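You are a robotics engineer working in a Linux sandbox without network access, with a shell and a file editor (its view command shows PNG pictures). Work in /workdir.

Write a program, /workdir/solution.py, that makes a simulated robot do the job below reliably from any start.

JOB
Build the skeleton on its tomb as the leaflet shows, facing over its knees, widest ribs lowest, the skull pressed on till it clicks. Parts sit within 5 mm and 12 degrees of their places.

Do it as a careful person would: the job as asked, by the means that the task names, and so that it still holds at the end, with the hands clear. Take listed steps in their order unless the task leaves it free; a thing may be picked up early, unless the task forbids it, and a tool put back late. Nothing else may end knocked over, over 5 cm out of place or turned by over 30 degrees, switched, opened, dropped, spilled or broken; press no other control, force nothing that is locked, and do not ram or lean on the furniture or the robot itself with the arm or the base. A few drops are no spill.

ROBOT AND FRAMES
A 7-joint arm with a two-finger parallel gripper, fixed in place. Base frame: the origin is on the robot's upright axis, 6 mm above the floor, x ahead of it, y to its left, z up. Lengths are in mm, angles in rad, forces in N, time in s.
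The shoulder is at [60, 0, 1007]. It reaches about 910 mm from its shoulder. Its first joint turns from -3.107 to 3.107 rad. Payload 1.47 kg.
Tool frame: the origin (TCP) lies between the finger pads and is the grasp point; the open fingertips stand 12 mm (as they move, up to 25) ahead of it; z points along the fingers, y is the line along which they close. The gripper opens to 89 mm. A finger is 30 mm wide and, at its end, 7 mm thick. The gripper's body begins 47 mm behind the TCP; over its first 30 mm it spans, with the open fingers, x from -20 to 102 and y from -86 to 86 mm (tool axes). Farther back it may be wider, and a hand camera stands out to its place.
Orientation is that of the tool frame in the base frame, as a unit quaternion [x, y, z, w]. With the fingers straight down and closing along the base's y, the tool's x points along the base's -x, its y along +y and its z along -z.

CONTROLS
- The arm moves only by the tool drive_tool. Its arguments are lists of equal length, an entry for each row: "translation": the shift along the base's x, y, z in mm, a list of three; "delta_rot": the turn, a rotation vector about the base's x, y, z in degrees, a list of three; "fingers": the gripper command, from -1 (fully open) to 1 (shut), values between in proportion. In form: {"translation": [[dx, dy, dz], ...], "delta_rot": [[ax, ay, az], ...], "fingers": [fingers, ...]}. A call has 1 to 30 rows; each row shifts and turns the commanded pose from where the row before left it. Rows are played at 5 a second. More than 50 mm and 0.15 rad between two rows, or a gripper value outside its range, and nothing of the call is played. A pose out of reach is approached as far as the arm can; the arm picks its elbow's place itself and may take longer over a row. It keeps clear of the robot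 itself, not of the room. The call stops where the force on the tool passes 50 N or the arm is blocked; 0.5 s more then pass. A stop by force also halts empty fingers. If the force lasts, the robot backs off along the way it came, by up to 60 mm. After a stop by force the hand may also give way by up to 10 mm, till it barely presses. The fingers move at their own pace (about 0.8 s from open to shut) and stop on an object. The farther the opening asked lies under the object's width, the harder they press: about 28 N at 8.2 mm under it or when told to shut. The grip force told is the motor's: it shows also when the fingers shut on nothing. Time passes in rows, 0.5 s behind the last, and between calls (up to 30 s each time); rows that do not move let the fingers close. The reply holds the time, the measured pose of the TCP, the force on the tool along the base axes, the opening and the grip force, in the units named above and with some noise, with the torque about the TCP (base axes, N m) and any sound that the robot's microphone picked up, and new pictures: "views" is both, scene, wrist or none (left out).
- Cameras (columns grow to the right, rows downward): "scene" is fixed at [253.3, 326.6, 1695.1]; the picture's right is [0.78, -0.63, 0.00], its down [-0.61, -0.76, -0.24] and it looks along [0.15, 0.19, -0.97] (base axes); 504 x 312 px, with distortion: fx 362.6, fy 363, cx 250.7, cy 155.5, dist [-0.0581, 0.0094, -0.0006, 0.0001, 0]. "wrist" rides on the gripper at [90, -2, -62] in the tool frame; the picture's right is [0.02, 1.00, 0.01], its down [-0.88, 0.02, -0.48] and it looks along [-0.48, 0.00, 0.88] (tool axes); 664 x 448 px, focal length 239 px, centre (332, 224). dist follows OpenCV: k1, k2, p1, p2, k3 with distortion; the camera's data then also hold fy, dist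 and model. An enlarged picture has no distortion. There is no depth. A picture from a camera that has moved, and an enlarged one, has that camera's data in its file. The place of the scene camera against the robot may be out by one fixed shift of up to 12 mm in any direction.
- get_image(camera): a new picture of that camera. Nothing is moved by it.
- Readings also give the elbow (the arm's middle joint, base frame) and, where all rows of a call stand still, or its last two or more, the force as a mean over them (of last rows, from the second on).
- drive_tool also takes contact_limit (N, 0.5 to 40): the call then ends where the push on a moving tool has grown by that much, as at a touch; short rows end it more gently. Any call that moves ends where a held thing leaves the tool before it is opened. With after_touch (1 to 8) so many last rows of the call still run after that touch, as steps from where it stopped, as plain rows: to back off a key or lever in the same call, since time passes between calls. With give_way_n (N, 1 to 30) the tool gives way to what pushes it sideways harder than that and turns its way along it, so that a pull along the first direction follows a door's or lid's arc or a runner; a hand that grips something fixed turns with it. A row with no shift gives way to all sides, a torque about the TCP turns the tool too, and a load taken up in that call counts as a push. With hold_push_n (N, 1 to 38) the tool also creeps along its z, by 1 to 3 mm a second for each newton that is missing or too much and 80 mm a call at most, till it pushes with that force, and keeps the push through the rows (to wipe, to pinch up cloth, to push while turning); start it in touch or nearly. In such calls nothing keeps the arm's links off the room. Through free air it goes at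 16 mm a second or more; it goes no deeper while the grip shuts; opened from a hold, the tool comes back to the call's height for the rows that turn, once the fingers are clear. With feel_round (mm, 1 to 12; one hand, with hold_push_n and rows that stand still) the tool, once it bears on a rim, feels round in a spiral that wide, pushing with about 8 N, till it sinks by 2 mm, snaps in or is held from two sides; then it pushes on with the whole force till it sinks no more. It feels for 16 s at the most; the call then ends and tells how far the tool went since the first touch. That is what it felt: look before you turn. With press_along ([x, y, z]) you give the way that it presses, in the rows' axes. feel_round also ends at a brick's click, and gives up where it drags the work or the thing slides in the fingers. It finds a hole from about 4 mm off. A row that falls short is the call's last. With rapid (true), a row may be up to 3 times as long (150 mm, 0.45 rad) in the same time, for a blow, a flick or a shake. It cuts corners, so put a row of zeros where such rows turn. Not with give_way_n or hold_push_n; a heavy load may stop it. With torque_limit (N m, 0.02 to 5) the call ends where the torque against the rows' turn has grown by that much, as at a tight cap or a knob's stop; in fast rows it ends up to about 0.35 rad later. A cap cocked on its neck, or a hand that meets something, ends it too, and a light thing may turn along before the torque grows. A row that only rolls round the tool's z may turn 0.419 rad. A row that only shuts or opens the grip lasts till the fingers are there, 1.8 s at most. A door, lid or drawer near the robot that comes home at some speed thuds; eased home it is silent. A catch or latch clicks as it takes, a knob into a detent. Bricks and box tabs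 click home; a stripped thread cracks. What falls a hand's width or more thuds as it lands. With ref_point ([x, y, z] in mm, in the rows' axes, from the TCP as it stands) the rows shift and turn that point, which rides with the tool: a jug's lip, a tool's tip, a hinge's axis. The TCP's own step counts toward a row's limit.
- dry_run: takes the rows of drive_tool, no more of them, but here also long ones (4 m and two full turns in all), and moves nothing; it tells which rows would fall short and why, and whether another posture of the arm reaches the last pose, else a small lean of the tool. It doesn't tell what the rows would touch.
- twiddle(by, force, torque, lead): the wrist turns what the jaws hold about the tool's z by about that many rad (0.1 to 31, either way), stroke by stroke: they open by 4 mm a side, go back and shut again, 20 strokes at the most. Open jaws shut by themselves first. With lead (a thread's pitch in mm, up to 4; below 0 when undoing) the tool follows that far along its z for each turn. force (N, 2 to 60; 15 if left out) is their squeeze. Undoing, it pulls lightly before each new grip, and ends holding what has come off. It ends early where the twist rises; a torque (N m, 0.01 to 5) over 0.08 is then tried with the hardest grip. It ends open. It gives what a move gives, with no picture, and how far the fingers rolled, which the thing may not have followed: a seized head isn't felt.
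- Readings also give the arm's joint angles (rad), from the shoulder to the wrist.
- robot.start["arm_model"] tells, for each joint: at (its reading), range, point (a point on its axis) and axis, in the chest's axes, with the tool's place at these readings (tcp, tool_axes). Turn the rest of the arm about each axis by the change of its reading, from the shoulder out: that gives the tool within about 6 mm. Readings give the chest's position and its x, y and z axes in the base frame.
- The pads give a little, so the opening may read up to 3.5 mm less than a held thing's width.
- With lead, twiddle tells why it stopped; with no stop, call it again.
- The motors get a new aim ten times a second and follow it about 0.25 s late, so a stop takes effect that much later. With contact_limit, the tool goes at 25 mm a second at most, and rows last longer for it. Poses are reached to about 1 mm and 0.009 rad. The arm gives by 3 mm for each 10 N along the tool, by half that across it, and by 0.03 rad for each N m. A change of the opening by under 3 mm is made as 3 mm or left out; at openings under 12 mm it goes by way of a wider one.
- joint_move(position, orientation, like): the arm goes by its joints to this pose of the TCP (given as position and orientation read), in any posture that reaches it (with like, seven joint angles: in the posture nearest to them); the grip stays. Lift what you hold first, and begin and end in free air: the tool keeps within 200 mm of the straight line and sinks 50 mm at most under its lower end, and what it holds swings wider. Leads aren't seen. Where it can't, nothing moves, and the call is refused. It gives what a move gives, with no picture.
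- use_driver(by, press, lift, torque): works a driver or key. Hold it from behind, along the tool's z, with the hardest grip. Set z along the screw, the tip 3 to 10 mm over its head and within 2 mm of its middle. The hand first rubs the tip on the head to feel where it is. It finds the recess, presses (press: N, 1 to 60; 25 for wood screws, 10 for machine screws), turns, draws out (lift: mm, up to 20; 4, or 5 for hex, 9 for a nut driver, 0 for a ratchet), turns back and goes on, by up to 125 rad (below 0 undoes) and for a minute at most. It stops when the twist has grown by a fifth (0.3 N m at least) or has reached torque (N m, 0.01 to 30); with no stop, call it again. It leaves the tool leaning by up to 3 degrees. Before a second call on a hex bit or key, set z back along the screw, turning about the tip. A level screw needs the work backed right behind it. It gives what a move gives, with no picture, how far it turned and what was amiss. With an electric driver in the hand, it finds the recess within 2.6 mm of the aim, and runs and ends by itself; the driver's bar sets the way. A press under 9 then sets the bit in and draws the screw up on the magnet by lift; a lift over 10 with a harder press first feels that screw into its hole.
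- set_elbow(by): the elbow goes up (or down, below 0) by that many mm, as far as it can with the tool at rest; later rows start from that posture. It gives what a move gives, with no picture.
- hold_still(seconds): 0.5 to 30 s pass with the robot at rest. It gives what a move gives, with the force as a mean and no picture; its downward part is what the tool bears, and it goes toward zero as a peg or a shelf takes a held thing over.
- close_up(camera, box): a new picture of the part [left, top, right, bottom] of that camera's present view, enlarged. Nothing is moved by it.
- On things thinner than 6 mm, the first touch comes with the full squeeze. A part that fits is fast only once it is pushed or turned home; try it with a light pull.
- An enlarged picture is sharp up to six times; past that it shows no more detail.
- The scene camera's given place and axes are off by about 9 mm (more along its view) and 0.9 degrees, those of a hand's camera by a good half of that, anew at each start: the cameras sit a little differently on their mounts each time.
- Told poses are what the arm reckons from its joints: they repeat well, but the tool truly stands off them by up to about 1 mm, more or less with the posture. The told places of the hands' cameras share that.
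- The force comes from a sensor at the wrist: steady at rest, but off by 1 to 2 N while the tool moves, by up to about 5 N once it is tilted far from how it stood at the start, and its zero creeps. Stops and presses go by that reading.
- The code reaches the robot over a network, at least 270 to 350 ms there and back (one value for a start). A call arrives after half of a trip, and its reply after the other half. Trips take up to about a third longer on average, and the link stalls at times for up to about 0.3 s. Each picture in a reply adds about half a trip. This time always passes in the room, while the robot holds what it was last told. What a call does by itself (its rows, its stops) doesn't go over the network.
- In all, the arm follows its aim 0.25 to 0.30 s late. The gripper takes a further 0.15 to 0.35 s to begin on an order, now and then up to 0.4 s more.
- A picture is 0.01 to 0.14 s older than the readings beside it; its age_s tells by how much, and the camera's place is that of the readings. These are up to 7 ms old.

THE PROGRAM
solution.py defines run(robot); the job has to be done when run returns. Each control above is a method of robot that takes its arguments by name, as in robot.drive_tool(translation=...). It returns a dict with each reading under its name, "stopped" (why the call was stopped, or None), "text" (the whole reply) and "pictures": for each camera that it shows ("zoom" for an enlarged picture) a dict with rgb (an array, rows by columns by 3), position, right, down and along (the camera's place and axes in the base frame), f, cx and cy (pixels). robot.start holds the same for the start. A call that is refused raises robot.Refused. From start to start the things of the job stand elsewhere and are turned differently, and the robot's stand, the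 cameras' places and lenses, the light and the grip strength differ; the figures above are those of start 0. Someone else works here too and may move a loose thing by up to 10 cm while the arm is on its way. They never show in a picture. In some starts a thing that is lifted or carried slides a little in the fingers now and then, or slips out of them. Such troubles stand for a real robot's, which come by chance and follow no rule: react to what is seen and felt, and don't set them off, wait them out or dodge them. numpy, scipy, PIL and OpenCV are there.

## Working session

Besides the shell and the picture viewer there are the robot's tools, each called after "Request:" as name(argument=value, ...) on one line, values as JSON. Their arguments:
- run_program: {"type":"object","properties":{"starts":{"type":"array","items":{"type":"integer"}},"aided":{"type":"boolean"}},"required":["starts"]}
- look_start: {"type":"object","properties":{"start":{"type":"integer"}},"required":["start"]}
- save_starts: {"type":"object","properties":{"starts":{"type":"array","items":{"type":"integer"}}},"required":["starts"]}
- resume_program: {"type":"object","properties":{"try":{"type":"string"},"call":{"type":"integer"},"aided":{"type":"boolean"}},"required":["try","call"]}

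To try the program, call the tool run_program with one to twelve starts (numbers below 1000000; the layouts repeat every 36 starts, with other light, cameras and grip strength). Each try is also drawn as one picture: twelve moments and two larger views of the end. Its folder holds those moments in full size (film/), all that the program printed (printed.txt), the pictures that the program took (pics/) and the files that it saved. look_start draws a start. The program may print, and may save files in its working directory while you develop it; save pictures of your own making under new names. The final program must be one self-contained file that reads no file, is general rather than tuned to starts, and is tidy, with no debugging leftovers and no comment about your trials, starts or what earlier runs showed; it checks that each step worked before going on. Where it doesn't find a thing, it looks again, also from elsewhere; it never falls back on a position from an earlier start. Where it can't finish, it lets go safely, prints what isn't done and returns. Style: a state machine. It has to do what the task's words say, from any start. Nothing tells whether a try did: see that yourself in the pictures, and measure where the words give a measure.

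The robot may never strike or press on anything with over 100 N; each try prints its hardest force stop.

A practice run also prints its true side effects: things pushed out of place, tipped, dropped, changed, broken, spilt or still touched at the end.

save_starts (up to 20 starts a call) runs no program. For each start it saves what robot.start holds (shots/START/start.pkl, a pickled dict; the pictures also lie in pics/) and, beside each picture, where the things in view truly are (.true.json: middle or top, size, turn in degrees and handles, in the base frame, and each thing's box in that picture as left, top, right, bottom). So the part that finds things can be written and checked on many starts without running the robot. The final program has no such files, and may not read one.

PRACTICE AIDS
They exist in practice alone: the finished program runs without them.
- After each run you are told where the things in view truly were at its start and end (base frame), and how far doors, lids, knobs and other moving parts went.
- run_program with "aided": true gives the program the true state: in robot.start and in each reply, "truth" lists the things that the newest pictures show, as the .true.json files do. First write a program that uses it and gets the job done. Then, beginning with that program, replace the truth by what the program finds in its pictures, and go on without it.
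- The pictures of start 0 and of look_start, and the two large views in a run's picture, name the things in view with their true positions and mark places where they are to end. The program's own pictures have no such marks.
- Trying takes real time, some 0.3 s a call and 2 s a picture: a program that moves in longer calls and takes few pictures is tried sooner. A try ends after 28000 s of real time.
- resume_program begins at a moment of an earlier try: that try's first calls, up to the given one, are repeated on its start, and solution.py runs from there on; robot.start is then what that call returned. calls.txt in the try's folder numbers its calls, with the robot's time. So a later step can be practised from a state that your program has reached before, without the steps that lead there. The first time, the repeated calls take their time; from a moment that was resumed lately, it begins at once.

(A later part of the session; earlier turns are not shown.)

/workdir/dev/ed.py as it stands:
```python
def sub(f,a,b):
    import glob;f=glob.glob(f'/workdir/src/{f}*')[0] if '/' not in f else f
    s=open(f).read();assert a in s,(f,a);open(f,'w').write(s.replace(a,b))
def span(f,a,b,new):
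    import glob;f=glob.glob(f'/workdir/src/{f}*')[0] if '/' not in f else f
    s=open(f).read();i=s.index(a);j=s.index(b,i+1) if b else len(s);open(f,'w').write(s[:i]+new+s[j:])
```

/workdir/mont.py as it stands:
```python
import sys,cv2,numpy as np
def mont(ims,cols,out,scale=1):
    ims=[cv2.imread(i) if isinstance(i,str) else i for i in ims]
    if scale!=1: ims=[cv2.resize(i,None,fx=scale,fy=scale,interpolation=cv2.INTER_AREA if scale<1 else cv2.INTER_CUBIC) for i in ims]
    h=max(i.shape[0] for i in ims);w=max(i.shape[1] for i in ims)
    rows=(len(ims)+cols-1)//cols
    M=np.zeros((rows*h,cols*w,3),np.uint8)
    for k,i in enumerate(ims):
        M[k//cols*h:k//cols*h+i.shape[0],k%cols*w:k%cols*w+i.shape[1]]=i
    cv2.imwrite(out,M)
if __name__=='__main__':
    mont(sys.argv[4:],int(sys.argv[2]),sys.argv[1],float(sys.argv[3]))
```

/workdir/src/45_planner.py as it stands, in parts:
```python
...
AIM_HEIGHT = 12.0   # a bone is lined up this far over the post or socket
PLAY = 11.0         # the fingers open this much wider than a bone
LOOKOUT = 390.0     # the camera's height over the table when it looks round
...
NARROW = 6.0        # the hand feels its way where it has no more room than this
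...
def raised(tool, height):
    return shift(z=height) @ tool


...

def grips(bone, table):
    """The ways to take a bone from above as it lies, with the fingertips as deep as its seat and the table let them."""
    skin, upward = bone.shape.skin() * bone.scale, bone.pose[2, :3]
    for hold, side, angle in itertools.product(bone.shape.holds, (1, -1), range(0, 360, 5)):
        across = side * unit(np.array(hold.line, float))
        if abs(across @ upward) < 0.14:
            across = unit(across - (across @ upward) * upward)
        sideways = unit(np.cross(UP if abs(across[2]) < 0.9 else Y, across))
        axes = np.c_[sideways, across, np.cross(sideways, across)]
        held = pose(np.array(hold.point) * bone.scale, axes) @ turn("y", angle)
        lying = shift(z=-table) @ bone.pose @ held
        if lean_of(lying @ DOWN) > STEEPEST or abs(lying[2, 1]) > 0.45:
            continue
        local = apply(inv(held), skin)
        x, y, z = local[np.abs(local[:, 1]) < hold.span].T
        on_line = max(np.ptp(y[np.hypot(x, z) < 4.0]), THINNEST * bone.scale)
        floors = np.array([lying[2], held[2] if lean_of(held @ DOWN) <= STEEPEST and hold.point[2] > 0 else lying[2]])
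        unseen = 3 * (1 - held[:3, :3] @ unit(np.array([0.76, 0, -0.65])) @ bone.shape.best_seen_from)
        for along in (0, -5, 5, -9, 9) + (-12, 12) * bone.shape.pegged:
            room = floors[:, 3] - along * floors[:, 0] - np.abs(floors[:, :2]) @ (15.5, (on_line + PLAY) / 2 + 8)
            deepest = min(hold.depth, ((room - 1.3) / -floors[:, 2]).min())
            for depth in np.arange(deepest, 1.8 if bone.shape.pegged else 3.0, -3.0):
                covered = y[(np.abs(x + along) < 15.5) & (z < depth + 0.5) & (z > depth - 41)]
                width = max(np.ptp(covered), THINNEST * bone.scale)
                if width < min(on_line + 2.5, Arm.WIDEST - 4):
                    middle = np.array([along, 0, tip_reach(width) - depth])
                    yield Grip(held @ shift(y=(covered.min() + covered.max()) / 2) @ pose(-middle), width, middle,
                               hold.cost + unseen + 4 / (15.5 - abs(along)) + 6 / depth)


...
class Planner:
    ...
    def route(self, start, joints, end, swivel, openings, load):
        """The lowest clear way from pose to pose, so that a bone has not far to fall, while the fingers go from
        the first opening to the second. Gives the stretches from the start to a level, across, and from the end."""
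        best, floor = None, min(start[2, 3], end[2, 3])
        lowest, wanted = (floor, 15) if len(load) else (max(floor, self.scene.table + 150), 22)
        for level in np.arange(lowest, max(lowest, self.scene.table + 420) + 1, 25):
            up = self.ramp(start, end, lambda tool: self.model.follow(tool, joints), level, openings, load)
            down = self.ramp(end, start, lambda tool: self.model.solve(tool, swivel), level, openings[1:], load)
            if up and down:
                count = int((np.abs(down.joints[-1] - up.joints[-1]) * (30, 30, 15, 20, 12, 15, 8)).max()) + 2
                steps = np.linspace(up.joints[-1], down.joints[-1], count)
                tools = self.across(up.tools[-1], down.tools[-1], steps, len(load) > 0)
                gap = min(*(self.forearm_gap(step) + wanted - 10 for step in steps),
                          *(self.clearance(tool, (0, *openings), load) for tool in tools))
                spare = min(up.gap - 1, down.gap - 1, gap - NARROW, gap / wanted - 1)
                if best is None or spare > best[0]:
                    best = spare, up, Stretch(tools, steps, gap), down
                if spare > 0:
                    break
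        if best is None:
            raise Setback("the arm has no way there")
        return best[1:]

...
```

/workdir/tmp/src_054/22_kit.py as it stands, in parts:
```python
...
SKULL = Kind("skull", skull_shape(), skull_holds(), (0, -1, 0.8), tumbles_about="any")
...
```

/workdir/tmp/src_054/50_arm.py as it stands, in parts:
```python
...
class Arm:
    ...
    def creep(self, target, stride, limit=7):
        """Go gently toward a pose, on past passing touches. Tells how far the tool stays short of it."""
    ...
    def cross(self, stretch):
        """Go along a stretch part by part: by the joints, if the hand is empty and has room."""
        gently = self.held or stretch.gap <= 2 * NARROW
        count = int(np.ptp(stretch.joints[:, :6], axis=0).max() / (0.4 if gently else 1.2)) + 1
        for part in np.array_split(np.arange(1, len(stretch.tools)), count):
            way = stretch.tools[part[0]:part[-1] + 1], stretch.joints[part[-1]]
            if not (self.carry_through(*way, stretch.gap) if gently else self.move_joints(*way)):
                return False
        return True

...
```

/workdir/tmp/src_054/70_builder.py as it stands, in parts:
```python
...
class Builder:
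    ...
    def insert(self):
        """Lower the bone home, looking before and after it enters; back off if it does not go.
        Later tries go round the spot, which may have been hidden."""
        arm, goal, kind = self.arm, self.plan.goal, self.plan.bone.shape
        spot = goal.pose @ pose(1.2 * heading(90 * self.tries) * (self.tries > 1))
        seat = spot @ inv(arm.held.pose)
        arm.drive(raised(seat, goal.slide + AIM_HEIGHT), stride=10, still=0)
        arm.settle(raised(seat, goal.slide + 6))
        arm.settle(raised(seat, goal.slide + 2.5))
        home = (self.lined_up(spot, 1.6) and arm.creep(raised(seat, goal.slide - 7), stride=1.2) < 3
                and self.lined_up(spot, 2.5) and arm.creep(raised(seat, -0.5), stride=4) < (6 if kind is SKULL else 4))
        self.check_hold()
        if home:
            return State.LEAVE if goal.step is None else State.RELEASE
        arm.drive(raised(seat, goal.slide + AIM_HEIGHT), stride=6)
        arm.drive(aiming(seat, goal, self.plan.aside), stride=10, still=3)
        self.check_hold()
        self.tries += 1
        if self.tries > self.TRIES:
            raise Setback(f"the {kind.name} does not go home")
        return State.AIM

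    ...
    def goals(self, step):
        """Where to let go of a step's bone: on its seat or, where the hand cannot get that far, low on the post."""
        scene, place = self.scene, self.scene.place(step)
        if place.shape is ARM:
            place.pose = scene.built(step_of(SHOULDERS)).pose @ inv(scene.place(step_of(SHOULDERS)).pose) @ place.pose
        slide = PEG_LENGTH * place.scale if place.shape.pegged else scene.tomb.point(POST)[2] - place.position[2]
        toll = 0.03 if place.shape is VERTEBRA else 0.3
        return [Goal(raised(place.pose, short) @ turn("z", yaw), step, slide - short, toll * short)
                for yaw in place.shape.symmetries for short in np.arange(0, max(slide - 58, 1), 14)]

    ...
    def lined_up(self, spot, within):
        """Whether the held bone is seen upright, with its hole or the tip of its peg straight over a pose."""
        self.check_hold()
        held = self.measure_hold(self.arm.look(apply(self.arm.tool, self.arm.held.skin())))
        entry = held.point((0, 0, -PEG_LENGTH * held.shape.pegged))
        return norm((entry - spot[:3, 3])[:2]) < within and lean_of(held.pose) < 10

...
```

```bash
cd /workdir && cat src/35_search.py src/60_survey.py; cat dev/q18.py
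```

```text
# ---------------------------------------------------------------- finding things in pictures

def camera_correction(views):
    """How the camera truly sits against its told pose: the pose that makes the lines of
    sight to the same features in different views meet."""
    sift = cv2.SIFT_create(1500, contrastThreshold=0.02, enable_precise_upscale=True)
    found = [sift.detectAndCompute(cv2.cvtColor(view.rgb, cv2.COLOR_RGB2GRAY), None) for view in views]
    rays = [view.rays([key.pt for key in keys]) @ view.camera[:3, :3] for view, (keys, _) in zip(views, found)]
    cameras, sights, blur = [], [], []
    for i, j in itertools.combinations(range(len(views)), 2):
        for best, second in cv2.BFMatcher().knnMatch(found[i][1], found[j][1], k=2):
            if best.distance < 0.72 * second.distance and norm(views[i].eye - views[j].eye) > 30:
                cameras.append((views[i].camera, views[j].camera))
                sights.append((rays[i][best.queryIdx], rays[j][best.trainIdx]))
                blur.append(np.hypot(found[i][0][best.queryIdx].size, found[j][0][best.trainIdx].size))
    cameras, sights = np.array(cameras), np.array(sights)
    weight = 1 / (0.4 + 40 * np.array(blur) / views[0].f)

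    def correction(state):
        return pose(state[3:], Rotation.from_rotvec(state[:3] / 1000).as_matrix())

    def misses(state):
        """In mrad."""
        true = cameras @ correction(state)
        ways = np.einsum("nkij,nkj->nki", true[..., :3, :3], sights)
        normals = np.cross(np.diff(true[..., :3, 3], axis=1), ways)
        return 1000 * (normals[:, 0] * ways[:, 1]).sum(1) / norm(normals, axis=(1, 2))

    state = np.zeros(6)
    for limit, softness in ((40, 6), (10, 2), (4, 0.6)):
        kept = np.abs(misses(state)) < limit
        state = least_squares(lambda s: np.r_[(misses(s) * weight)[kept], s / 100], state,
                              loss="cauchy", f_scale=softness).x
    return correction(state)


def tints(view):
    """Brightness, yellowness and redness of each pixel, as logarithms against the table, which
    is the bluest large surface. Not a number where the fingers are."""
    logs = np.log(cv2.GaussianBlur(view.rgb.astype(np.float32), (0, 0), 0.9) + 4)
    result = logs @ np.array([[1 / 3, 1 / 3, 1 / 3], [0.5, 0.5, -1], [1, -1, 0]], np.float32).T
    fingers = Shape([block(box_corners(*box)) for box in finger_boxes(view.opening)])
    result[cv2.dilate(view.fill(view.silhouettes(fingers, view.tool)), np.ones((9, 9), np.uint8)) > 0] = np.nan
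    sample = result[::3, ::3].reshape(-1, 3)
    sample = sample[(sample[:, 0] > np.nanpercentile(sample[:, 0], 80) - 0.9) & (sample[:, 0] < np.log(240))]
    return result - np.median(sample[sample[:, 1] < np.percentile(sample[:, 1], 10) + 0.045], axis=0)


def ramp(values, low, high):
    return np.clip((values - low) / (high - low), 0, 1)


def ivory(view):
    """How much each pixel looks like bone, from 0 to 1: yellowish or, in glare, brighter than the table
    near it or, where that is white as well, brighter than the shade round it."""
    bright, yellow, red = np.moveaxis(view.tints, 2, 0)

    def over(surround, f):
        coarse = cv2.resize(np.nan_to_num(bright), None, fx=f / view.f, fy=f / view.f, interpolation=cv2.INTER_AREA)
        return ramp(bright - cv2.resize(surround(coarse), bright.shape[::-1]), 0.05, 0.12)

    disc, light = cv2.getStructuringElement(cv2.MORPH_ELLIPSE, (13, 13)), view.rgb.max(2)
    glare = ramp(light, 165.0, 195.0) * over(lambda image: ndimage.percentile_filter(image, 75, 15), 60)
    white = ramp(light, 228.0, 245.0) * over(lambda image: cv2.morphologyEx(image, cv2.MORPH_OPEN, disc), 160)
    return (np.maximum.reduce([ramp(yellow, 0.04, 0.11), glare, white]) * ramp(red, 0.19, 0.13)
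            * ramp(bright, -1.1, -0.7)).astype(np.float32)


def bare_table(view):
    """The pixels that show the table: smooth patches of its colour, not dark throughout."""
    tint = np.nan_to_num(view.tints, nan=-3.0)
    bright, yellow, red = np.moveaxis(cv2.blur(tint, (3, 3)), 2, 0)
    smooth = np.hypot(*np.gradient(bright)) < 0.045
    patches, _ = ndimage.label(smooth & (np.abs(yellow) < 0.035) & (np.abs(red) < 0.035))
    lit = np.bincount(patches[bright > -0.3], minlength=patches.max() + 1) > 300
    return (lit[patches] & (patches > 0)).astype(np.float32)


class Chart:
    """A square grid on a level, onto which pictures are laid."""

    def __init__(self, middle, half, grain):
        self.middle, self.grain = np.array(middle, float), grain
        self.half = int(half / grain)
        self.size = 2 * self.half + 1
        self.grid = self.points(np.dstack(np.meshgrid(*[np.arange(self.size)] * 2)))

    def points(self, cells):
        flat = (np.asarray(cells, float) - self.half) * self.grain
        return self.middle + np.concatenate([flat, np.zeros_like(flat[..., :1])], -1)

    def cells(self, points):
        return (np.asarray(points) - self.middle)[..., :2] / self.grain + self.half

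    def lay(self, view, image, above=0.0):
        pixels = view.project(self.grid + above * UP)[0].astype(np.float32)
        return cv2.remap(image, pixels, None, cv2.INTER_LINEAR, borderValue=(np.nan,) * 3)

    def lay_ivory(self, view, others, above=0.0):
        """The colour of bone in each cell; not a number where the other things' points hide the cell."""
        pixels, depth = view.project(self.grid.reshape(-1, 3) + above * UP)
        layer = self.lay(view, view.ivory, above)
        layer.flat[pick(view.depths(others), pixels / 2) < depth + 3] = np.nan
        return layer

    def peak(self, values):
        return self.grid[np.unravel_index(values.argmax(), values.shape)]

    def hull(self, points):
        """The cells inside the convex hull of the points."""
        corners = cv2.convexHull(np.round(self.cells(points)).astype(np.int32))
        return cv2.fillConvexPoly(np.zeros((self.size, self.size), np.uint8), corners, 1) > 0

    def distances(self, points):
        """For each cell, how far it is from the nearest of the points, seen from above."""
        empty = np.ones((self.size, self.size), bool)
        x, y = np.clip(np.round(self.cells(points)), 0, self.size - 1).astype(int).T
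        empty[y, x] = False
        return ndimage.distance_transform_edt(empty) * self.grain + (0 if len(x) else np.inf)


def known_mean(layers):
    """The mean over the layers that hold a number; a cell that few of them know counts less."""
    return np.nansum(layers, 0) / np.maximum(np.isfinite(layers).sum(0), len(layers) / 2).astype(np.float32)


def table_level(views, middle):
    """The height at which the views agree best about the table's outline."""
    chart = Chart(middle, 450, 4.0)
    floors = [ramp(view.tints[..., 1], 0.1, 0.3) for view in views]

    def discord(above):
        layers = np.array([chart.lay(view, floor, above) for view, floor in zip(views, floors)])
        mean = known_mean(layers)
        rim = ndimage.distance_transform_edt(~ndimage.binary_opening(mean < 0.02, iterations=4)) < 10
        return np.nansum((layers - mean)[:, rim] ** 2) / rim.sum()

    return middle[2] + min(np.arange(-40.0, 41.0, 4.0), key=discord)


def find_box(shape, views, middle, scales, known=None):
    """Find the tomb or the holder by the rectangle of its top, or where it is known to have been.
    middle is a point on the table."""
    chart = Chart(middle, 450, 2.5)
    half = shape.solids[0].centres.max(0)[:2] / chart.grain
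    guesses = [Body(shape, known.pose, known.scale, np.inf)] if known else []
    for scale in scales:
        layers = np.array([chart.lay(view, view.tints, TOP * scale) for view in views])
        slope = (np.gradient(layers, axis=2) + 1j * np.gradient(layers, axis=1)) ** 2
        edges = known_mean(slope.sum(3) * (np.abs(slope).sum(3) + 0.03 ** 2) ** -1)
        wood = known_mean(ramp(layers[..., 2], 0.05, 0.15))
        maps = np.dstack([edges.real, edges.imag, 1 - wood if shape is TOMB else wood]).astype(np.float32)
        x, y = np.round(half * scale).astype(int)
        for yaw in range(0, 180, 4):
            warp = cv2.getRotationMatrix2D((chart.half, chart.half), yaw, 1.0)
            turned = cv2.warpAffine(maps, warp, maps.shape[:2])
            across = turned[..., :2] @ heading(2 * yaw)[:2].astype(np.float32)
            ends = np.sqrt(np.maximum(cv2.blur(across, (2, 2 * y)), 0))
            sides = np.sqrt(np.maximum(cv2.blur(-across, (2 * x, 2)), 0))
            score = sum(np.roll(ends, way * x, 1) + np.roll(sides, way * y, 0) for way in (1, -1))
            score *= cv2.blur(turned[..., 2], (2 * x, 2 * y))
            _, best, _, cell = cv2.minMaxLoc(score)
            place = chart.points(cv2.invertAffineTransform(warp) @ (*cell, 1))
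            guesses.append(Body(shape, standing(place, yaw), scale, best))
    fits = [fit(guess.at(guess.pose @ turn("z", back)), views, (4, 4, 5, 0, 0, 4, 0.03), 6.0)
            for guess in distinct(guesses, 3, 15, 20) for back in (0, 180)]
    return max(fits, key=lambda body: body.score)


def distinct(bodies, count, apart, angle):
    """The bodies with the best scores, leaving out those that lie much like a better one."""
    kept = []
    for body in sorted(bodies, key=lambda body: -body.score):
        if not any(alike(body.pose, other.pose, apart, angle) for other in kept):
            kept.append(body)
        if len(kept) == count:
            break
    return kept


def resting(body, attitude, spot):
    """The pose of a body that rests, in an attitude, on a spot."""
    points = body.at(attitude).skin()
    return pose(spot - (*points[:, :2].mean(0), points[:, 2].min())) @ attitude


def coverage(body, views):
    """The share of a body's image that has the colour of bone."""
    points = body.skin()[::3]
    shares = np.concatenate([pick(view.ivory, view.project(points[view.shows(points)])[0]) for view in views])
    return np.nansum(shares) / max(np.isfinite(shares).sum(), 1)


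def likeness(body, views, chart, layers, slack):
    """Slide a body over the charted views by up to slack cells, to where bone colour fills it best."""
    size = chart.size - 2 * slack
    score = 0

    def paint(view, loops):
        mask = np.zeros((size, size), np.uint8)
        for loop in loops:
            cells = chart.cells(view.cast(loop, chart.middle[2]))
            cv2.fillConvexPoly(mask, cv2.convexHull(np.round(cells - slack).astype(np.int32)), 1)
        return mask

    frame = body.frame
    for view, layer in zip(views, layers):
        eye = apply(inv(frame), view.eye)
        whole = paint(view, [apply(frame, points) for points in body.shape.grazing_points(eye)])
        dark = paint(view, [apply(frame, rim.points) for rim in body.shape.rims if rim.painted and rim.faces_eye(eye)])
        no_bone = cv2.dilate(whole, np.ones((7, 7), np.uint8)) - whole + 2.0 * dark
        pattern = (whole > dark) / max(whole.sum() - dark.sum(), 1) - no_bone / no_bone.sum()
        score = score + cv2.matchTemplate(layer, pattern.astype(np.float32), cv2.TM_CCORR) / len(views)
    _, best, _, cell = cv2.minMaxLoc(score)
    return Body(body.shape, shift(*(np.array(cell) - slack) * chart.grain) @ body.pose, body.scale, best)


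def recognise(kind, views, spot, scale, fallen, others):
    """The best fit of a kind of bone that lies on the level of a spot, near it."""
    slack = int(max(36, scale * kind.radius + 4))
    chart = Chart(spot + 8 * UP, 2 * slack + 16, 1.0)
    visible = [chart.lay_ivory(view, others) for view in views]
    layers = np.nan_to_num(visible, nan=0.3)
    bone = Body(kind, np.eye(4), scale)
    guesses = [likeness(bone.at(resting(bone, attitude, spot)), views, chart, layers, slack)
               for attitude in kind.attitudes(fallen)]
    guesses = [likeness(guess.at(turn_about(guess.middle, yaw * UP) @ guess.pose), views, chart, layers, 3)
               for guess in distinct(guesses, 10 if fallen else 5, 6, 20) for yaw in (-5, 0, 5)]
    guesses = distinct(guesses, 10 if fallen else 5, 6, 20)
    spread = (4, 4, 2, 15, 15, 15, 0) if fallen else (4, 4, 0.1, 0, 0, 15, 0)
    fits = [fit(guess, views, spread, 5.0, others, pivot=guess.middle)
            for guess in guesses if guess.score > max(0.15, guesses[0].score - 0.15)]
    if not fits:
        return Body(kind, guesses[0].pose, scale)
    best = max(fits, key=lambda body: body.score)
    best = fit(best, views, spread, 2.0, others, pivot=best.middle)
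    unlike, like = (0.45, 0.7) if kind is VERTEBRA else (0.05, 0.3)
    shown = np.mean([np.isfinite(pick(layer, chart.cells(view.cast(best.skin(), chart.middle[2]))))
                     for view, layer in zip(views, visible)])
    best.score *= ramp(likeness(best, views, chart, layers, 1).score / max(shown, 0.5), unlike, like)
    return best


# ---------------------------------------------------------------- looking round

FOUND = 0.5  # the least score of a thing that counts as seen


def sits(seen, place):
    """Whether a bone is seen well enough, and near enough to its place."""
    return seen.score > 0.35 and alike(seen.pose, place.pose, 4.5, 11)


class Surveyor:
    """Looks the table over with the hand camera and brings the scene up to date."""

    # Bearing from the table's middle, distance from the shoulder, twist and tilt of the hand.
    ROUND = ((0, 560, 0, 30), (-23, 540, 0, 30), (-15, 400, -80, 10), (3, 420, -120, 0),
             (2, 400, 0, 30), (25, 560, 0, 30), (21, 420, 90, 10), (0, 520, 110, 20))

    def __init__(self, arm, scene):
        self.arm, self.scene = arm, scene
        self.rounds = 0
        self.idle_spots = np.zeros((0, 3))  # where a close look has found no bone

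    def survey(self):
        scene = self.scene
        views = self.look_round()
        if scene.tomb is None:
            scene.middle[2] = table_level(views, scene.middle)
        scene.loose = [bone for bone in scene.loose if coverage(bone, views) > 0.5]
        self.find_tomb(views)
        if self.rounds > 1 and scene.step < len(STEPS):
            self.find_in_place(STEPS[scene.step][0])
        self.find_holder(views)
        scene.chart_table(views)
        for level in (scene.table, scene.table + TOP * scene.scale)[:self.rounds]:
            self.find_bones(views, level, fallen=self.rounds > 1)
        scene.chart_clutter(views)

    def look_round(self):
        """Wide views from all round; each round takes them from somewhat other places."""
        arm, shoulder = self.arm, self.arm.model.shoulder
        middle = arm.model.bearing(self.scene.middle) + (0, 6, -6, 14, -14)[self.rounds % 5]
        arm.set_opening(arm.WIDEST)
        if not self.rounds:
            arm.drive(raised(arm.tool, max(shoulder[2] + 50 - arm.tool[2, 3], 0)))
        pictures, tools = [], []
        for offset, reach, twist, tilt in self.ROUND:
            bearing = np.clip(middle + offset, -98, 98)
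            tool = hand_pose(shoulder + reach * heading(bearing) + 35 * UP, bearing + twist, tilt)
            if arm.model.solve(tool) is not None:
                arm.travel(tool)
                pictures.append(arm.robot.get_image(camera="wrist")["pictures"]["wrist"])
                tools.append(arm.tool)
        if not self.rounds:
            arm.calibrate(pictures, tools)
        self.rounds += 1
        return [arm.view(picture) for picture in pictures]

    def observe(self, points, count, views=(), without=()):
        """Add enlarged views of some points, each from another side, till there are so many."""
        arm, views, middle = self.arm, list(views), (points.min(0) + points.max(0)) / 2
        planner = Planner(arm, self.scene, *without)
        while len(views) < count:
            eye = apply(arm.tool, arm.mount[:3, 3])
            if (views or unit(eye - middle)[2] < 0.88 or eye[2] < middle[2] + 250
                    or not planner.in_view(middle, arm.tool) or planner.hidden(middle, eye, 30)):
                lookout = planner.lookout(middle, [view.eye for view in views])
                if lookout is not None:
                    arm.set_opening(arm.WIDEST)
                    arm.travel(lookout)
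            views.append(arm.look(points))
        return views

    def find_again(self, views, known, shape):
        """The pose of the tomb or the holder, taken to be the same way round as it was."""
        box = find_box(shape, views, self.scene.middle, [self.scene.scale], known)
        about = known and abs(wrap(yaw_of(box.pose) - yaw_of(known.pose))) > 90
        return standing((*box.position[:2], self.scene.table), yaw_of(box.pose) + (180 if about else 0))

    def find_tomb(self, views):
        scene, known = self.scene, self.scene.tomb
        if known:
            tomb = scene.tomb = known.at(self.find_again(views, known, TOMB))
        else:
            tomb = scene.tomb = find_box(TOMB, views, scene.middle, np.arange(0.88, 1.13, 0.04))
        close = self.observe(tomb.skin(), 1 if known else 3, without=(tomb, *scene.placed))
        spread = (3, 3, 0, 0, 0, 2, 0) if known else (3, 3, 3, 0, 0, 2, 0.02)
        scene.tomb = fit(tomb, close, spread, 3.0, scene.points(tomb, clutter=False))
        if scene.tomb.score < FOUND:
            scene.tomb = known
            raise Setback("the tomb is not found")
        scene.middle[2] = scene.tomb.position[2]

    def see_place(self, step, views):
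        """The best fit of a step's bone about its place. A limb droops in its socket, and may lean or stick high."""
        place, others = self.scene.place(step), self.scene.points(step, clutter=False)
        seats = [shift(z=height) @ turn(place.shape.tumbles_about, 3) @ turn("x", lean)
                 for height in (0, 5) for lean in (0, 4, -4)] if place.shape.pegged else [np.eye(4)]
        guesses = [place.at(place.pose @ seat @ turn("z", yaw)) for seat in seats for yaw in (0, 5, -5)]
        fits = [fit(guess, views, (1, 1, 2, 3, 3, 3, 0), 4.0, others) for guess in guesses]
        return max(fits, key=lambda body: body.score - norm(rotation_between(place.pose, body.pose)) / 120)

    def find_in_place(self, kind):
        """A bone that has left the fingers may have dropped home, unless it is its twin beneath that shows there.
        A limb that sits badly is taken anew."""
        scene = self.scene
        for step in scene.open_steps(kind) if kind in scene.missing() else ():
            place = scene.place(step)
            views = self.observe(place.skin(), 3, without=(scene.tomb, *scene.placed))
            seen = self.see_place(step, views)
            twin = self.see_place(step - 1, views).score if kind is STEPS[step - 1][0] is VERTEBRA else 0
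            if seen.score > (max(FOUND, twin) if kind is VERTEBRA else 0.4) and coverage(seen, views) > 0.6:
                if alike(seen.pose, place.pose, 4.5 if kind.pegged else 6, 11):
                    scene.note_placed(step, seen)
                elif kind.pegged:
                    scene.loose.append(seen)
                return

    def find_holder(self, views):
        scene = self.scene
        holder = scene.holder = Body(HOLDER, self.find_again(views, scene.holder, HOLDER_BLOCK), scene.scale)
        if not {LEG, ARM} & set(scene.missing()):
            return
        close = self.observe(holder.point(box_corners((-50, -100, 0), (50, 100, 120))), 2, without=(holder,))
        for either_way, offset in itertools.product((holder.pose, holder.pose @ turn("z", 180)), HOLDER_SOCKETS):
            mouth = either_way @ pose(offset * scene.scale)
            guesses = [Body(kind, mouth @ turn("z", yaw), scene.scale)
                       for kind in scene.missing() if kind.pegged for yaw in range(0, 360, 90)]
            if guesses and all(distance(mouth, bone.pose) > 15 for bone in scene.loose):
                limb = max(guesses, key=lambda guess: coverage(guess, close))
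                limb = fit(limb, close, (1.5, 1.5, 0.7, 4, 4, 4, 0), 5.0, scene.points(clutter=False))
                if limb.score > FOUND and coverage(limb, close) > 0.6:
                    scene.loose.append(scene.as_gripped(limb))
                    holder.pose = either_way

    def find_bones(self, views, level, fallen):
        scene = self.scene
        chart, promise = scene.promising_spots(views, level)
        promise[(promise < 0.1) | (self.arm.model.reach(chart.grid) > 820)] = 0
        for _ in range(2 * len(scene.missing()) + 3):
            if not scene.missing() or not promise.any():
                return
            spot = chart.peak(promise * np.where(chart.distances(self.idle_spots) < 50, 0.25, 1))
            bone = self.identify(spot, fallen)
            if bone.score > FOUND:
                scene.loose.append(bone)
                promise[chart.distances(bone.skin()) < 14] = 0
            else:
                promise[chart.distances([spot]) < 30] = 0
                self.idle_spots = np.r_[self.idle_spots, [spot]]

    def identify(self, spot, fallen):
        """The missing bone that is most like what lies at a spot."""
        scene = self.scene
        others = scene.points(clutter=False)
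        radius = max(70, *(1.6 * kind.radius for kind in scene.missing())) if fallen else 45
        room = spot + np.c_[circle(8) * radius, np.full(8, 15)]

        def best(kinds, views):
            bones = [recognise(kind, views, spot, scene.scale, tipped, others)
                     for kind in kinds for tipped in {False, fallen}]
            return max(bones, key=lambda bone: bone.score - 0.15 * (bone.shape is VERTEBRA)
                       - 0.06 * (lean_of(bone.pose) > 0.01))

        views = self.observe(room, 3 if fallen else 1)
        bone = best(scene.missing(), views)
        if len(views) == 1 and 0.4 < bone.score < (1.01 if bone.shape is SKULL else 0.7):
            bone = best(scene.missing(), self.observe(room, 3, views))
        return bone


from lib import *
ims=[]
for n in map(int,sys.argv[1:]):
    d=load_fit(f'/workdir/runs/055_start169/f{n:03d}.pkl');out=[];t=time.time()
    for h in np.linspace(0,70,8):
        out.append(recognise(LEG,d['views'],np.array([507.1,558.3,736.9+h]),d['scale'],True,d['others']))
    b=max(out,key=lambda b:b.score);print(n,[round(float(o.score),2) for o in out],b.position,round(yaw_of(b.pose)),round(lean_of(b.pose)),b.skin()[:,2].min()-736.9,round(time.time()-t))
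    ims.append(np.hstack([cv2.resize(draw(v,[b],others=d['others']),(500,337)) for v in d['views']]))
cv2.imwrite('/workdir/tmp/hook.jpg',np.vstack(ims))
```

```bash
cd /workdir && cp -r src tmp/src_055 && python3 - <<'E'
import sys;sys.path.insert(0,'dev')
from ed import *
sub('45','''def grips(bone, table):''','''def wrist_bent(steps):
    """Whether the wrist stays bent the usual way through the steps of the joints."""
    return steps[:, 5].min() > 0.2


def grips(bone, table):''')
sub('45','steps, len(load) > 0)','steps, len(load) > 0 and wrist_bent(steps))')
sub('50','''        """Go along a stretch part by part: by the joints, if the hand is empty and has room."""
        gently = self.held or stretch.gap <= 2 * NARROW
        count = int(np.ptp(stretch.joints[:, :6], axis=0).max() / (0.4 if gently else 1.2)) + 1
''','''        """Go along a stretch part by part: by the joints if there is room and the hand is empty or the wrist flips."""
        narrow = stretch.gap <= 2 * NARROW
        gently = narrow or (self.held and wrist_bent(stretch.joints))
        count = int(np.ptp(stretch.joints[:, :6], axis=0).max() / (0.4 if narrow or self.held else 1.2)) + 1
''')
sub('45','''PLAY = 11.0 ''','''THREADED = 58.0     # a bone that is this far down the post may be left to slide home
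PLAY = 11.0 ''')
sub('70','max(slide - 58, 1)','max(slide - THREADED, 1)')
sub('70','''        home = (self.lined_up(spot, 1.6) and arm.creep(raised(seat, goal.slide - 7), stride=1.2) < 3
                and self.lined_up(spot, 2.5) and arm.creep(raised(seat, -0.5), stride=4) < (6 if kind is SKULL else 4))
''','''        short = 6 if kind is SKULL else max(goal.slide - THREADED, 4)
        home = (self.lined_up(spot, 1.6) and arm.creep(raised(seat, goal.slide - 7), stride=1.2) < 3
                and self.lined_up(spot, 2.5) and arm.creep(raised(seat, -0.5), stride=4) < short)
''')
E
awk 'length>120' src/*.py; cat dev/lib.py; cat dev/dbg.py; grep -v "^fit\|^ " runs/055_start174/printed.txt | head -40
```

```text
import glob,pickle,sys,json,time
sys.path.insert(0,'/workdir');sys.path.insert(0,'/workdir/dev')
from mont import mont
import cal0
for _f in sorted(glob.glob(__import__('os').environ.get('SRC','/workdir/src')+'/*.py')): exec(compile(open(_f).read(),_f,'exec'))
np.set_printoptions(precision=2,suppress=True,linewidth=200)
def load_old(run):
    L=pickle.load(open(f'/workdir/runs/{run}/log.pkl','rb'))
    x=cal0.calibrate([l['pic'] for l in L if l['tag'] in('cal','mid')])[0]
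    fix=pose(x[3:6],Rotation.from_rotvec(x[:3]/1000).as_matrix())
    told=lambda p:pose(p['position'],Rotation.from_matrix(np.array([p['right'],p['down'],p['along']]).T).as_matrix())
    M=np.mean([inv(pose(l['p'],l['R']))@told(l['pic']) for l in L if l['tag']=='cal'],0);M[:3,:3]=Rotation.from_matrix(M[:3,:3]).as_matrix()
    V=[]
    for l in L:
        w=l['pic']['rgb'].shape[1]>600;c=told(l['pic'])
        v=View(l['pic'],c@fix if w else c,c@inv(M) if w else pose(l['p'],l['R']),l.get('opening') or 88.8);v.tag=l['tag'];v.truth=l.get('truth');V.append(v)
    return V
def truth(s):
    T={}
    for c in('scene','wrist'):
        for t in json.load(open(f'/workdir/shots/{s}/pics/000_{c}.true.json'))['things']: T[(t['name'],tuple(t['centre']))]=t
    return list(T.values())
def draw(view,bodies,k=1,others=None,text='',crop=False):
    im=cv2.resize(view.rgb[:,:,::-1],None,fx=k,fy=k,interpolation=cv2.INTER_CUBIC).copy();P=[]
    for b in bodies:
        s=outline(b,view,None if others is None else view.depths(others))
        if not len(s.pixels): continue
        o,t=find_edges(view,s,6);ok=(t*(np.abs(o)<(0.7+0.2*view.f/s.depth)[:,None])).max(1)
        for p,g in zip(s.pixels,ok): cv2.circle(im,tuple(np.round(((p+.5)*k-.5)*8).astype(int)),7,(0,200,0) if g>.5 else (0,0,255),-1,cv2.LINE_AA,3)
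        P.append(s.pixels*k)
    if crop and P:
        P=np.vstack(P);a=np.maximum(P.min(0)-25,0).astype(int);b=(P.max(0)+25).astype(int);im=im[a[1]:b[1],a[0]:b[0]].copy()
    cv2.putText(im,text,(5,15),0,.5,(0,0,255))
    return im
def ortho(view,T,half,res=8,grid=5):
    "picture of the plane z=0 of frame T with a mm grid"
    hx,hy=half if np.ndim(half) else (half,half)
    xs=np.arange(-hx,hx,1/res);ys=np.arange(hy,-hy,-1/res);X,Y=np.meshgrid(xs,ys)
    uv=view.project(apply(T,np.dstack([X,Y,0*X])))[0].astype(np.float32)
    im=cv2.remap(view.rgb[:,:,::-1].copy(),uv,None,cv2.INTER_CUBIC);ov=im.copy()
    for g in range(-200,200,grid):
        c=(0,0,255) if g==0 else (255,0,0) if g%10==0 else (255,200,0)
        cv2.line(ov,(int((g+hx)*res),0),(int((g+hx)*res),9999),c);cv2.line(ov,(0,int((hy-g)*res)),(9999,int((hy-g)*res)),c)
    return cv2.addWeighted(im,.75,ov,.25,0)
def load_pic(f,fix=np.eye(4),opening=88.8):
    import os
    def rd(f):
        j=json.load(open(f.replace('.png','.json')));j['rgb']=cv2.imread(f)[:,:,::-1];return j
    j=rd(f);c=camera_pose(j)
    M=pose([90,-2,-62],Rotation.from_matrix(np.array([[0,1,0],[-.88,0,-.48],[-.48,0,.88]]).T).as_matrix())
    return View(j,c@fix,c@inv(M),opening)
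KINDS={k.name:k for k,_ in STEPS};KINDS.update({'wide ribs':WIDE_RIBS,'middle ribs':MIDDLE_RIBS,'narrow ribs':NARROW_RIBS});KINDS['tomb']=TOMB;KINDS['holder']=HOLDER
def load_fit(f):
    d=pickle.load(open(f,'rb'));d['views']=[View(dict(rgb=cv2.imdecode(v['jpg'],1),f=v['f'],cx=v['cx'],cy=v['cy']),v['camera'],v['tool'],v['opening']) for v in d['views']]
    if 'name' in d: d['body']=Body(KINDS[d['name']],d['pose'],d['scale'])
    return d


# ======== debug hooks
import pickle as _pk, time as _tm
np.set_printoptions(precision=1,suppress=True,linewidth=200)
_LOG=open('log.txt','w');_N=[0];_T=[0.];_S=[''];_C=[0]
def _p(*a): print(*a,file=_LOG,flush=True)
def _draw(view,b,others):
    im=view.rgb[:,:,::-1].copy()
    s=outline(b,view,None if others is None else view.depths(others))
    if len(s.pixels):
        o,t=find_edges(view,s,6);ok=(t*(np.abs(o)<(0.7+0.2*view.f/s.depth)[:,None])).max(1)
        for p,g in zip(s.pixels,ok): cv2.circle(im,tuple(np.round(p*8).astype(int)),7,(0,200,0) if g>.5 else (0,0,255),-1,cv2.LINE_AA,3)
    return im
_fit=fit
def fit(body,views,spread,reach,others=None,axes=np.eye(3),pivot=None):
    import sys
    r=_fit(body,views,spread,reach,others,axes,pivot);who=sys._getframe(1).f_code.co_name
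    if who not in('recognise','find_box'):
        nm=getattr(body.shape,'name','tomb' if body.shape is TOMB else 'holder');_N[0]+=1
        _p(f'   fit#{_N[0]} {who} {nm} {r.score:.2f} d',np.round((r.position-body.position)@axes,2),'r',rotation_between(body.pose,r.pose)@axes,f's {r.scale:.4f}' if spread[6] else '')
        cv2.imwrite(f'f{_N[0]:03d}.jpg',np.hstack([cv2.resize(_draw(v,r,others),(664,448)) for v in views[:3]]))
        _pk.dump(dict(who=who,name=nm,pose=body.pose,scale=body.scale,out=r.pose,score=r.score,spread=spread,reach=reach,others=None if others is None else others.astype(np.float32),axes=axes,pivot=pivot,
            views=[dict(jpg=cv2.imencode('.jpg',v.rgb,[1,97])[1],f=v.f,cx=v.centre[0]+.5,cy=v.centre[1]+.5,camera=v.camera,tool=v.tool,opening=v.opening) for v in views]),open(f'f{_N[0]:03d}.pkl','wb'))
    return r
_idf=Surveyor.identify
def _identify(self,spot,fallen):
    b=_idf(self,spot,fallen);_p('   spot',spot,b.shape.name,f'{b.score:.2f}',b.position,f'yaw {yaw_of(b.pose):.0f} lean {lean_of(b.pose):.0f}');return b
Surveyor.identify=_identify
def _wrap(name):
    f=getattr(Builder,name)
    def g(self):
        _p(f'[{_T[0]:.0f}s c{_C[0]}] {name.upper()} step {self.step}');t=_tm.process_time()
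        try: r=f(self)
        except Exception as e: _p('  !!',repr(e));raise
        finally:
            if _tm.process_time()-t>4: _p(f'   cpu {_tm.process_time()-t:.1f}')
        if name=='choose' and r is State.APPROACH:
            p=self.plan;_p(f'   plan {p.bone.shape.name} w {p.grip.width:.1f} mid',p.grip.middle,f'lean {lean_of(p.bone.pose@p.grip.tool@DOWN):.0f}/{lean_of(p.goal.pose@p.grip.tool@DOWN):.0f} sw {p.pick_swivel}/{p.place_swivel} aside {p.aside:.0f} to {p.goal.step} cost {p.cost:.2f} x',p.grip.tool[:3,0])
        return r
    setattr(Builder,name,g)
for _s in State:
    if _s is not State.DONE: _wrap(_s.name.lower())
_drv=Arm.drive
def _drive(self,*t,**k):
    ok=_drv(self,*t,**k)
    if not ok or not t or any(o in k for o in('contact_limit','hold_push_n')):
        _p('   drive',ok,'err',(self.tool-(t[-1] if t else self.aim))[:3,3],'F',self.force,f'op {self.opening}')
    return ok
Arm.drive=_drive
class _Spy:
    def __init__(s,r): s._r=r;s.start=r.start;s.Refused=r.Refused
    def __getattr__(s,n):
        f=getattr(s._r,n)
        def g(**k):
            r=f(**k);_C[0]+=1;_T[0]=r.get('time',_T[0])
            if r['stopped'] and "row's line" not in r['stopped']: _p('   STOP',r['stopped'])
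            for key in r:
                if key not in('stopped','text','time','position','orientation','force','mean force','wrist_torque','opening','gripper_force','joint angles','elbow','chest position','chest axes','pictures','truth','taken') and 'joints allow' not in key and 'of its own' not in key: _p(f'   KEY c{_C[0]}',key,':',r[key])
            return r
        return g
_lr=Surveyor.look_round
def _look_round(self):
    V=_lr(self);_pk.dump(dict(views=[dict(jpg=cv2.imencode('.png',v.rgb)[1],f=v.f,cx=v.centre[0]+.5,cy=v.centre[1]+.5,camera=v.camera,tool=v.tool,opening=v.opening) for v in V]),open(f'round{self.rounds}.pkl','wb'));return V
Surveyor.look_round=_look_round
_run=run
def run(robot):
    try: _run(_Spy(robot))
    finally: _p(f'END {_T[0]:.0f}s calls {_C[0]} cpu {_tm.process_time():.0f}')
_trv=Arm.travel
def _travel(self,target,*a,**k):
    j0=self.joints.copy();p0=self.tool[:3,3].copy()
    try: _trv(self,target,*a,**k)
    finally:
        with np.printoptions(precision=2):
            _p('     travel',p0.round(),'->',target[:3,3].round(),f'lean {lean_of(target@DOWN):.0f}',a,'want',self.model.solve(target,*a[:1]),'got',self.joints,f'c{_C[0]}')
Arm.travel=_travel
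_ch=Builder.choose
def _choose(self):
    S=self.scene;b=lambda x:(getattr(x.shape,'name',''),x.pose,x.scale)
    _pk.dump(dict(middle=S.middle,tomb=b(S.tomb),holder=b(S.holder),loose=[b(x) for x in S.loose],placed=S.placed,clutter=S.clutter.astype(np.float32),chart=S.chart.middle,inland=S.inland.astype(np.float32),home=self.arm.clicked),open(f's{_C[0]:04d}.pkl','wb'))
    return _ch(self)
Builder.choose=_choose
_rt=Planner.route
def _route(self,*a):
    r=_rt(self,*a)
    if min(r[0].gap,r[2].gap)<=NARROW or r[1].gap<=15: _p('   TIGHT route',[round(x.gap,1) for x in r],len(a[-1])>0)
    return r
Planner.route=_route
INSERT: the pelvis does not go home
All bones are on the tomb and the skull has clicked.
```

```bash
cd /workdir && cat src/40_scene.py; wc -l runs/055_start174/log.txt; grep -n "INSERT\|RECOVER\|RELEASE" runs/055_start174/log.txt | head -20
```

```text
# ---------------------------------------------------------------- what is on the table

LEAFLET_HEIGHT = 290.0


class Scene:
    """All that is known about the table and the things on it."""

    def __init__(self, middle):
        self.middle = middle
        self.tomb = self.holder = None
        self.loose = []                  # bones on the table or in the holder
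        self.placed = {}                 # step number -> the bone's pose in the tomb's frame
        self.clutter = np.zeros((0, 3))  # points on things that are no part of the job
        self.chart = self.inland = self.bare = None

    @property
    def table(self):
        return self.middle[2]

    @property
    def scale(self):
        return self.tomb.scale

    @property
    def step(self):
        """The first step that is not done."""
        return next(step for step in itertools.count() if step not in self.placed)

    def open_steps(self, kind):
        """The steps for which a kind of bone can be used next."""
        steps = [step for step in range(len(STEPS)) if STEPS[step][0] is kind and step not in self.placed]
        return steps if kind.pegged else steps[:1]

    def place(self, step):
        """The bone of a step where it belongs."""
        kind, place = STEPS[step]
        return Body(kind, self.tomb.pose @ pose(place[:3, 3] * self.scale, place[:3, :3]), self.scale)

    def built(self, step):
        """The bone of a finished step where it was last seen."""
        return self.place(step).at(self.tomb.pose @ self.placed[step])

    def note_placed(self, step, bone):
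        self.placed[step] = inv(self.tomb.pose) @ bone.pose

    def missing(self):
        """The kinds of the bones that are still needed and not found."""
        needed = Counter(kind for step, (kind, _) in enumerate(STEPS) if step not in self.placed)
        return list(needed - Counter(bone.shape for bone in self.loose))

    def points(self, *without, clutter=True):
        """Points on everything, except on the given bodies or the bones of the given steps."""
        bodies = [body for body in [self.tomb, self.holder] + self.loose if body and body not in without]
        bodies += [self.built(step) for step in self.placed if step not in without]
        return np.vstack([body.skin() for body in bodies] + [self.clutter if clutter else self.clutter[:0]])

    def leg_room(self):
        """Points on the legs that are still to come."""
        return np.vstack([self.place(step).skin() for step in self.open_steps(LEG)] + [np.zeros((0, 3))])

    def fixtures(self):
        """Points on the things that are not to be moved out of the way."""
        return self.points(self.tomb, *self.placed, *(bone for bone in self.loose if not self.in_holder(bone)))

    def in_holder(self, bone):
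        return bone.shape.pegged and lean_of(bone.pose) < 15 and bone.position[2] > self.table + 0.9 * TOP * self.scale

    def as_gripped(self, bone):
        """A bone as it is to be gripped: a limb in the holder halfway between the sides to which it can lean."""
        if not self.in_holder(bone):
            return bone
        across = bone.pose[:3, "xy".index(bone.shape.tumbles_about)]
        level = np.degrees(np.cross(across, unit(across * (1, 1, 0))))
        return bone.at(turn_about(bone.point((0, 0, -PEG_LENGTH / 2)), level) @ bone.pose)

    def chart_table(self, views):
        """Note where the table is bare and how far each cell is from its edge."""
        self.chart = Chart(self.middle, 520, 4.0)
        layers = [self.chart.lay(view, view.bare) for view in views]
        self.bare = np.nansum(layers, 0) > 0.9
        patches, _ = ndimage.label(ndimage.binary_closing(known_mean(layers) > 0.45))
        top = self.chart.grid[patches == np.bincount(patches[patches > 0]).argmax()]
        self.inland = ndimage.distance_transform_edt(self.chart.hull(top)) * self.chart.grain

    def chart_clutter(self, views):
        """Find the other things: where the table is not bare, as high as no view sees past them.
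        The broad ones are leaflets, which lean away from the robot."""
        chart = self.chart
        top = chart.grid[self.inland > 0]
        far = norm(top[:, :2], axis=1)
        back = unit(top[far < far.min() + 30].mean(0) * (1, 1, 0))
        unknown = ~self.bare & chart.hull(np.r_[top, top + 300 * back])
        unknown &= chart.distances(self.points(clutter=False)) > 9
        patches, _ = ndimage.label(ndimage.binary_opening(unknown, iterations=2))
        heights = np.arange(0, LEAFLET_HEIGHT, 8.0)
        solid = np.zeros(patches.shape + heights.shape, bool)
        for label in np.unique(patches[(self.inland > 12) & (patches > 0)]):
            patch = patches == label
            feet = chart.grid[patch]
            leaflet = ndimage.distance_transform_edt(patch).max() * chart.grain > 85
            stands = np.ones(len(feet), bool)
            for level, height in enumerate(heights if leaflet else heights[heights < 130]):
                if leaflet:
                    stands &= pick(patch, chart.cells(feet - 0.5 * height * back))
                for view in views:
                    pixels = view.project(feet + 0.7 * height * UP)[0]
                    stands &= (pick(view.bare, pixels) == 0) | ((pixels < 0) | (pixels > view.size)).any(1)
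                solid[patch, level] = stands
        solid = solid[::2, ::2]
        row, column, level = np.nonzero(solid & ~ndimage.binary_erosion(solid, border_value=1))
        points = chart.grid[2 * row, 2 * column] + heights[level, None] * UP
        self.clutter = points[norm(points[:, :2], axis=1) < 1000]

    def edge_distance(self, points):
        return pick(self.inland, self.chart.cells(points))

    def promising_spots(self, views, level):
        """A chart of how likely a bone that is not yet known lies on a level: the table or the tops of the boxes."""
        chart = Chart((*self.middle[:2], level), 520, 4.0)
        bone = known_mean([chart.lay_ivory(view, self.points(clutter=False), 10.0) for view in views])
        bone *= chart.distances(self.points(self.tomb, self.holder, *self.placed, clutter=False)) > 6
        bone *= self.inland > 4
        promise = cv2.GaussianBlur(bone, (0, 0), 2.0) - cv2.GaussianBlur(bone, (0, 0), 9.0)
        promise[chart.distances(self.clutter[self.clutter[:, 2] > self.table + 70]) < 50] *= 0.35
        if level > self.table:
            promise[chart.distances(np.r_[self.tomb.skin(), self.holder.skin()]) > 15] = 0
        return chart, promise


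883 runs/055_start174/log.txt
53:[195s c105] INSERT step 0
60:[207s c112] RELEASE step 0
94:[245s c132] INSERT step 1
101:[257s c139] RELEASE step 1
136:[310s c159] INSERT step 2
290:[340s c171] INSERT step 2
304:[365s c183] INSERT step 2
315:[380s c193] INSERT step 2
324:[392s c202] INSERT step 2
478:[424s c214] INSERT step 2
489:[447s c224] RECOVER step 2
530:[620s c316] INSERT step 2
537:[637s c323] RELEASE step 2
555:[701s c342] INSERT step 3
562:[716s c349] RELEASE step 3
580:[760s c366] INSERT step 4
587:[774s c373] RELEASE step 4
604:[824s c393] INSERT step 5
611:[839s c400] RELEASE step 5
628:[875s c417] INSERT step 6
```

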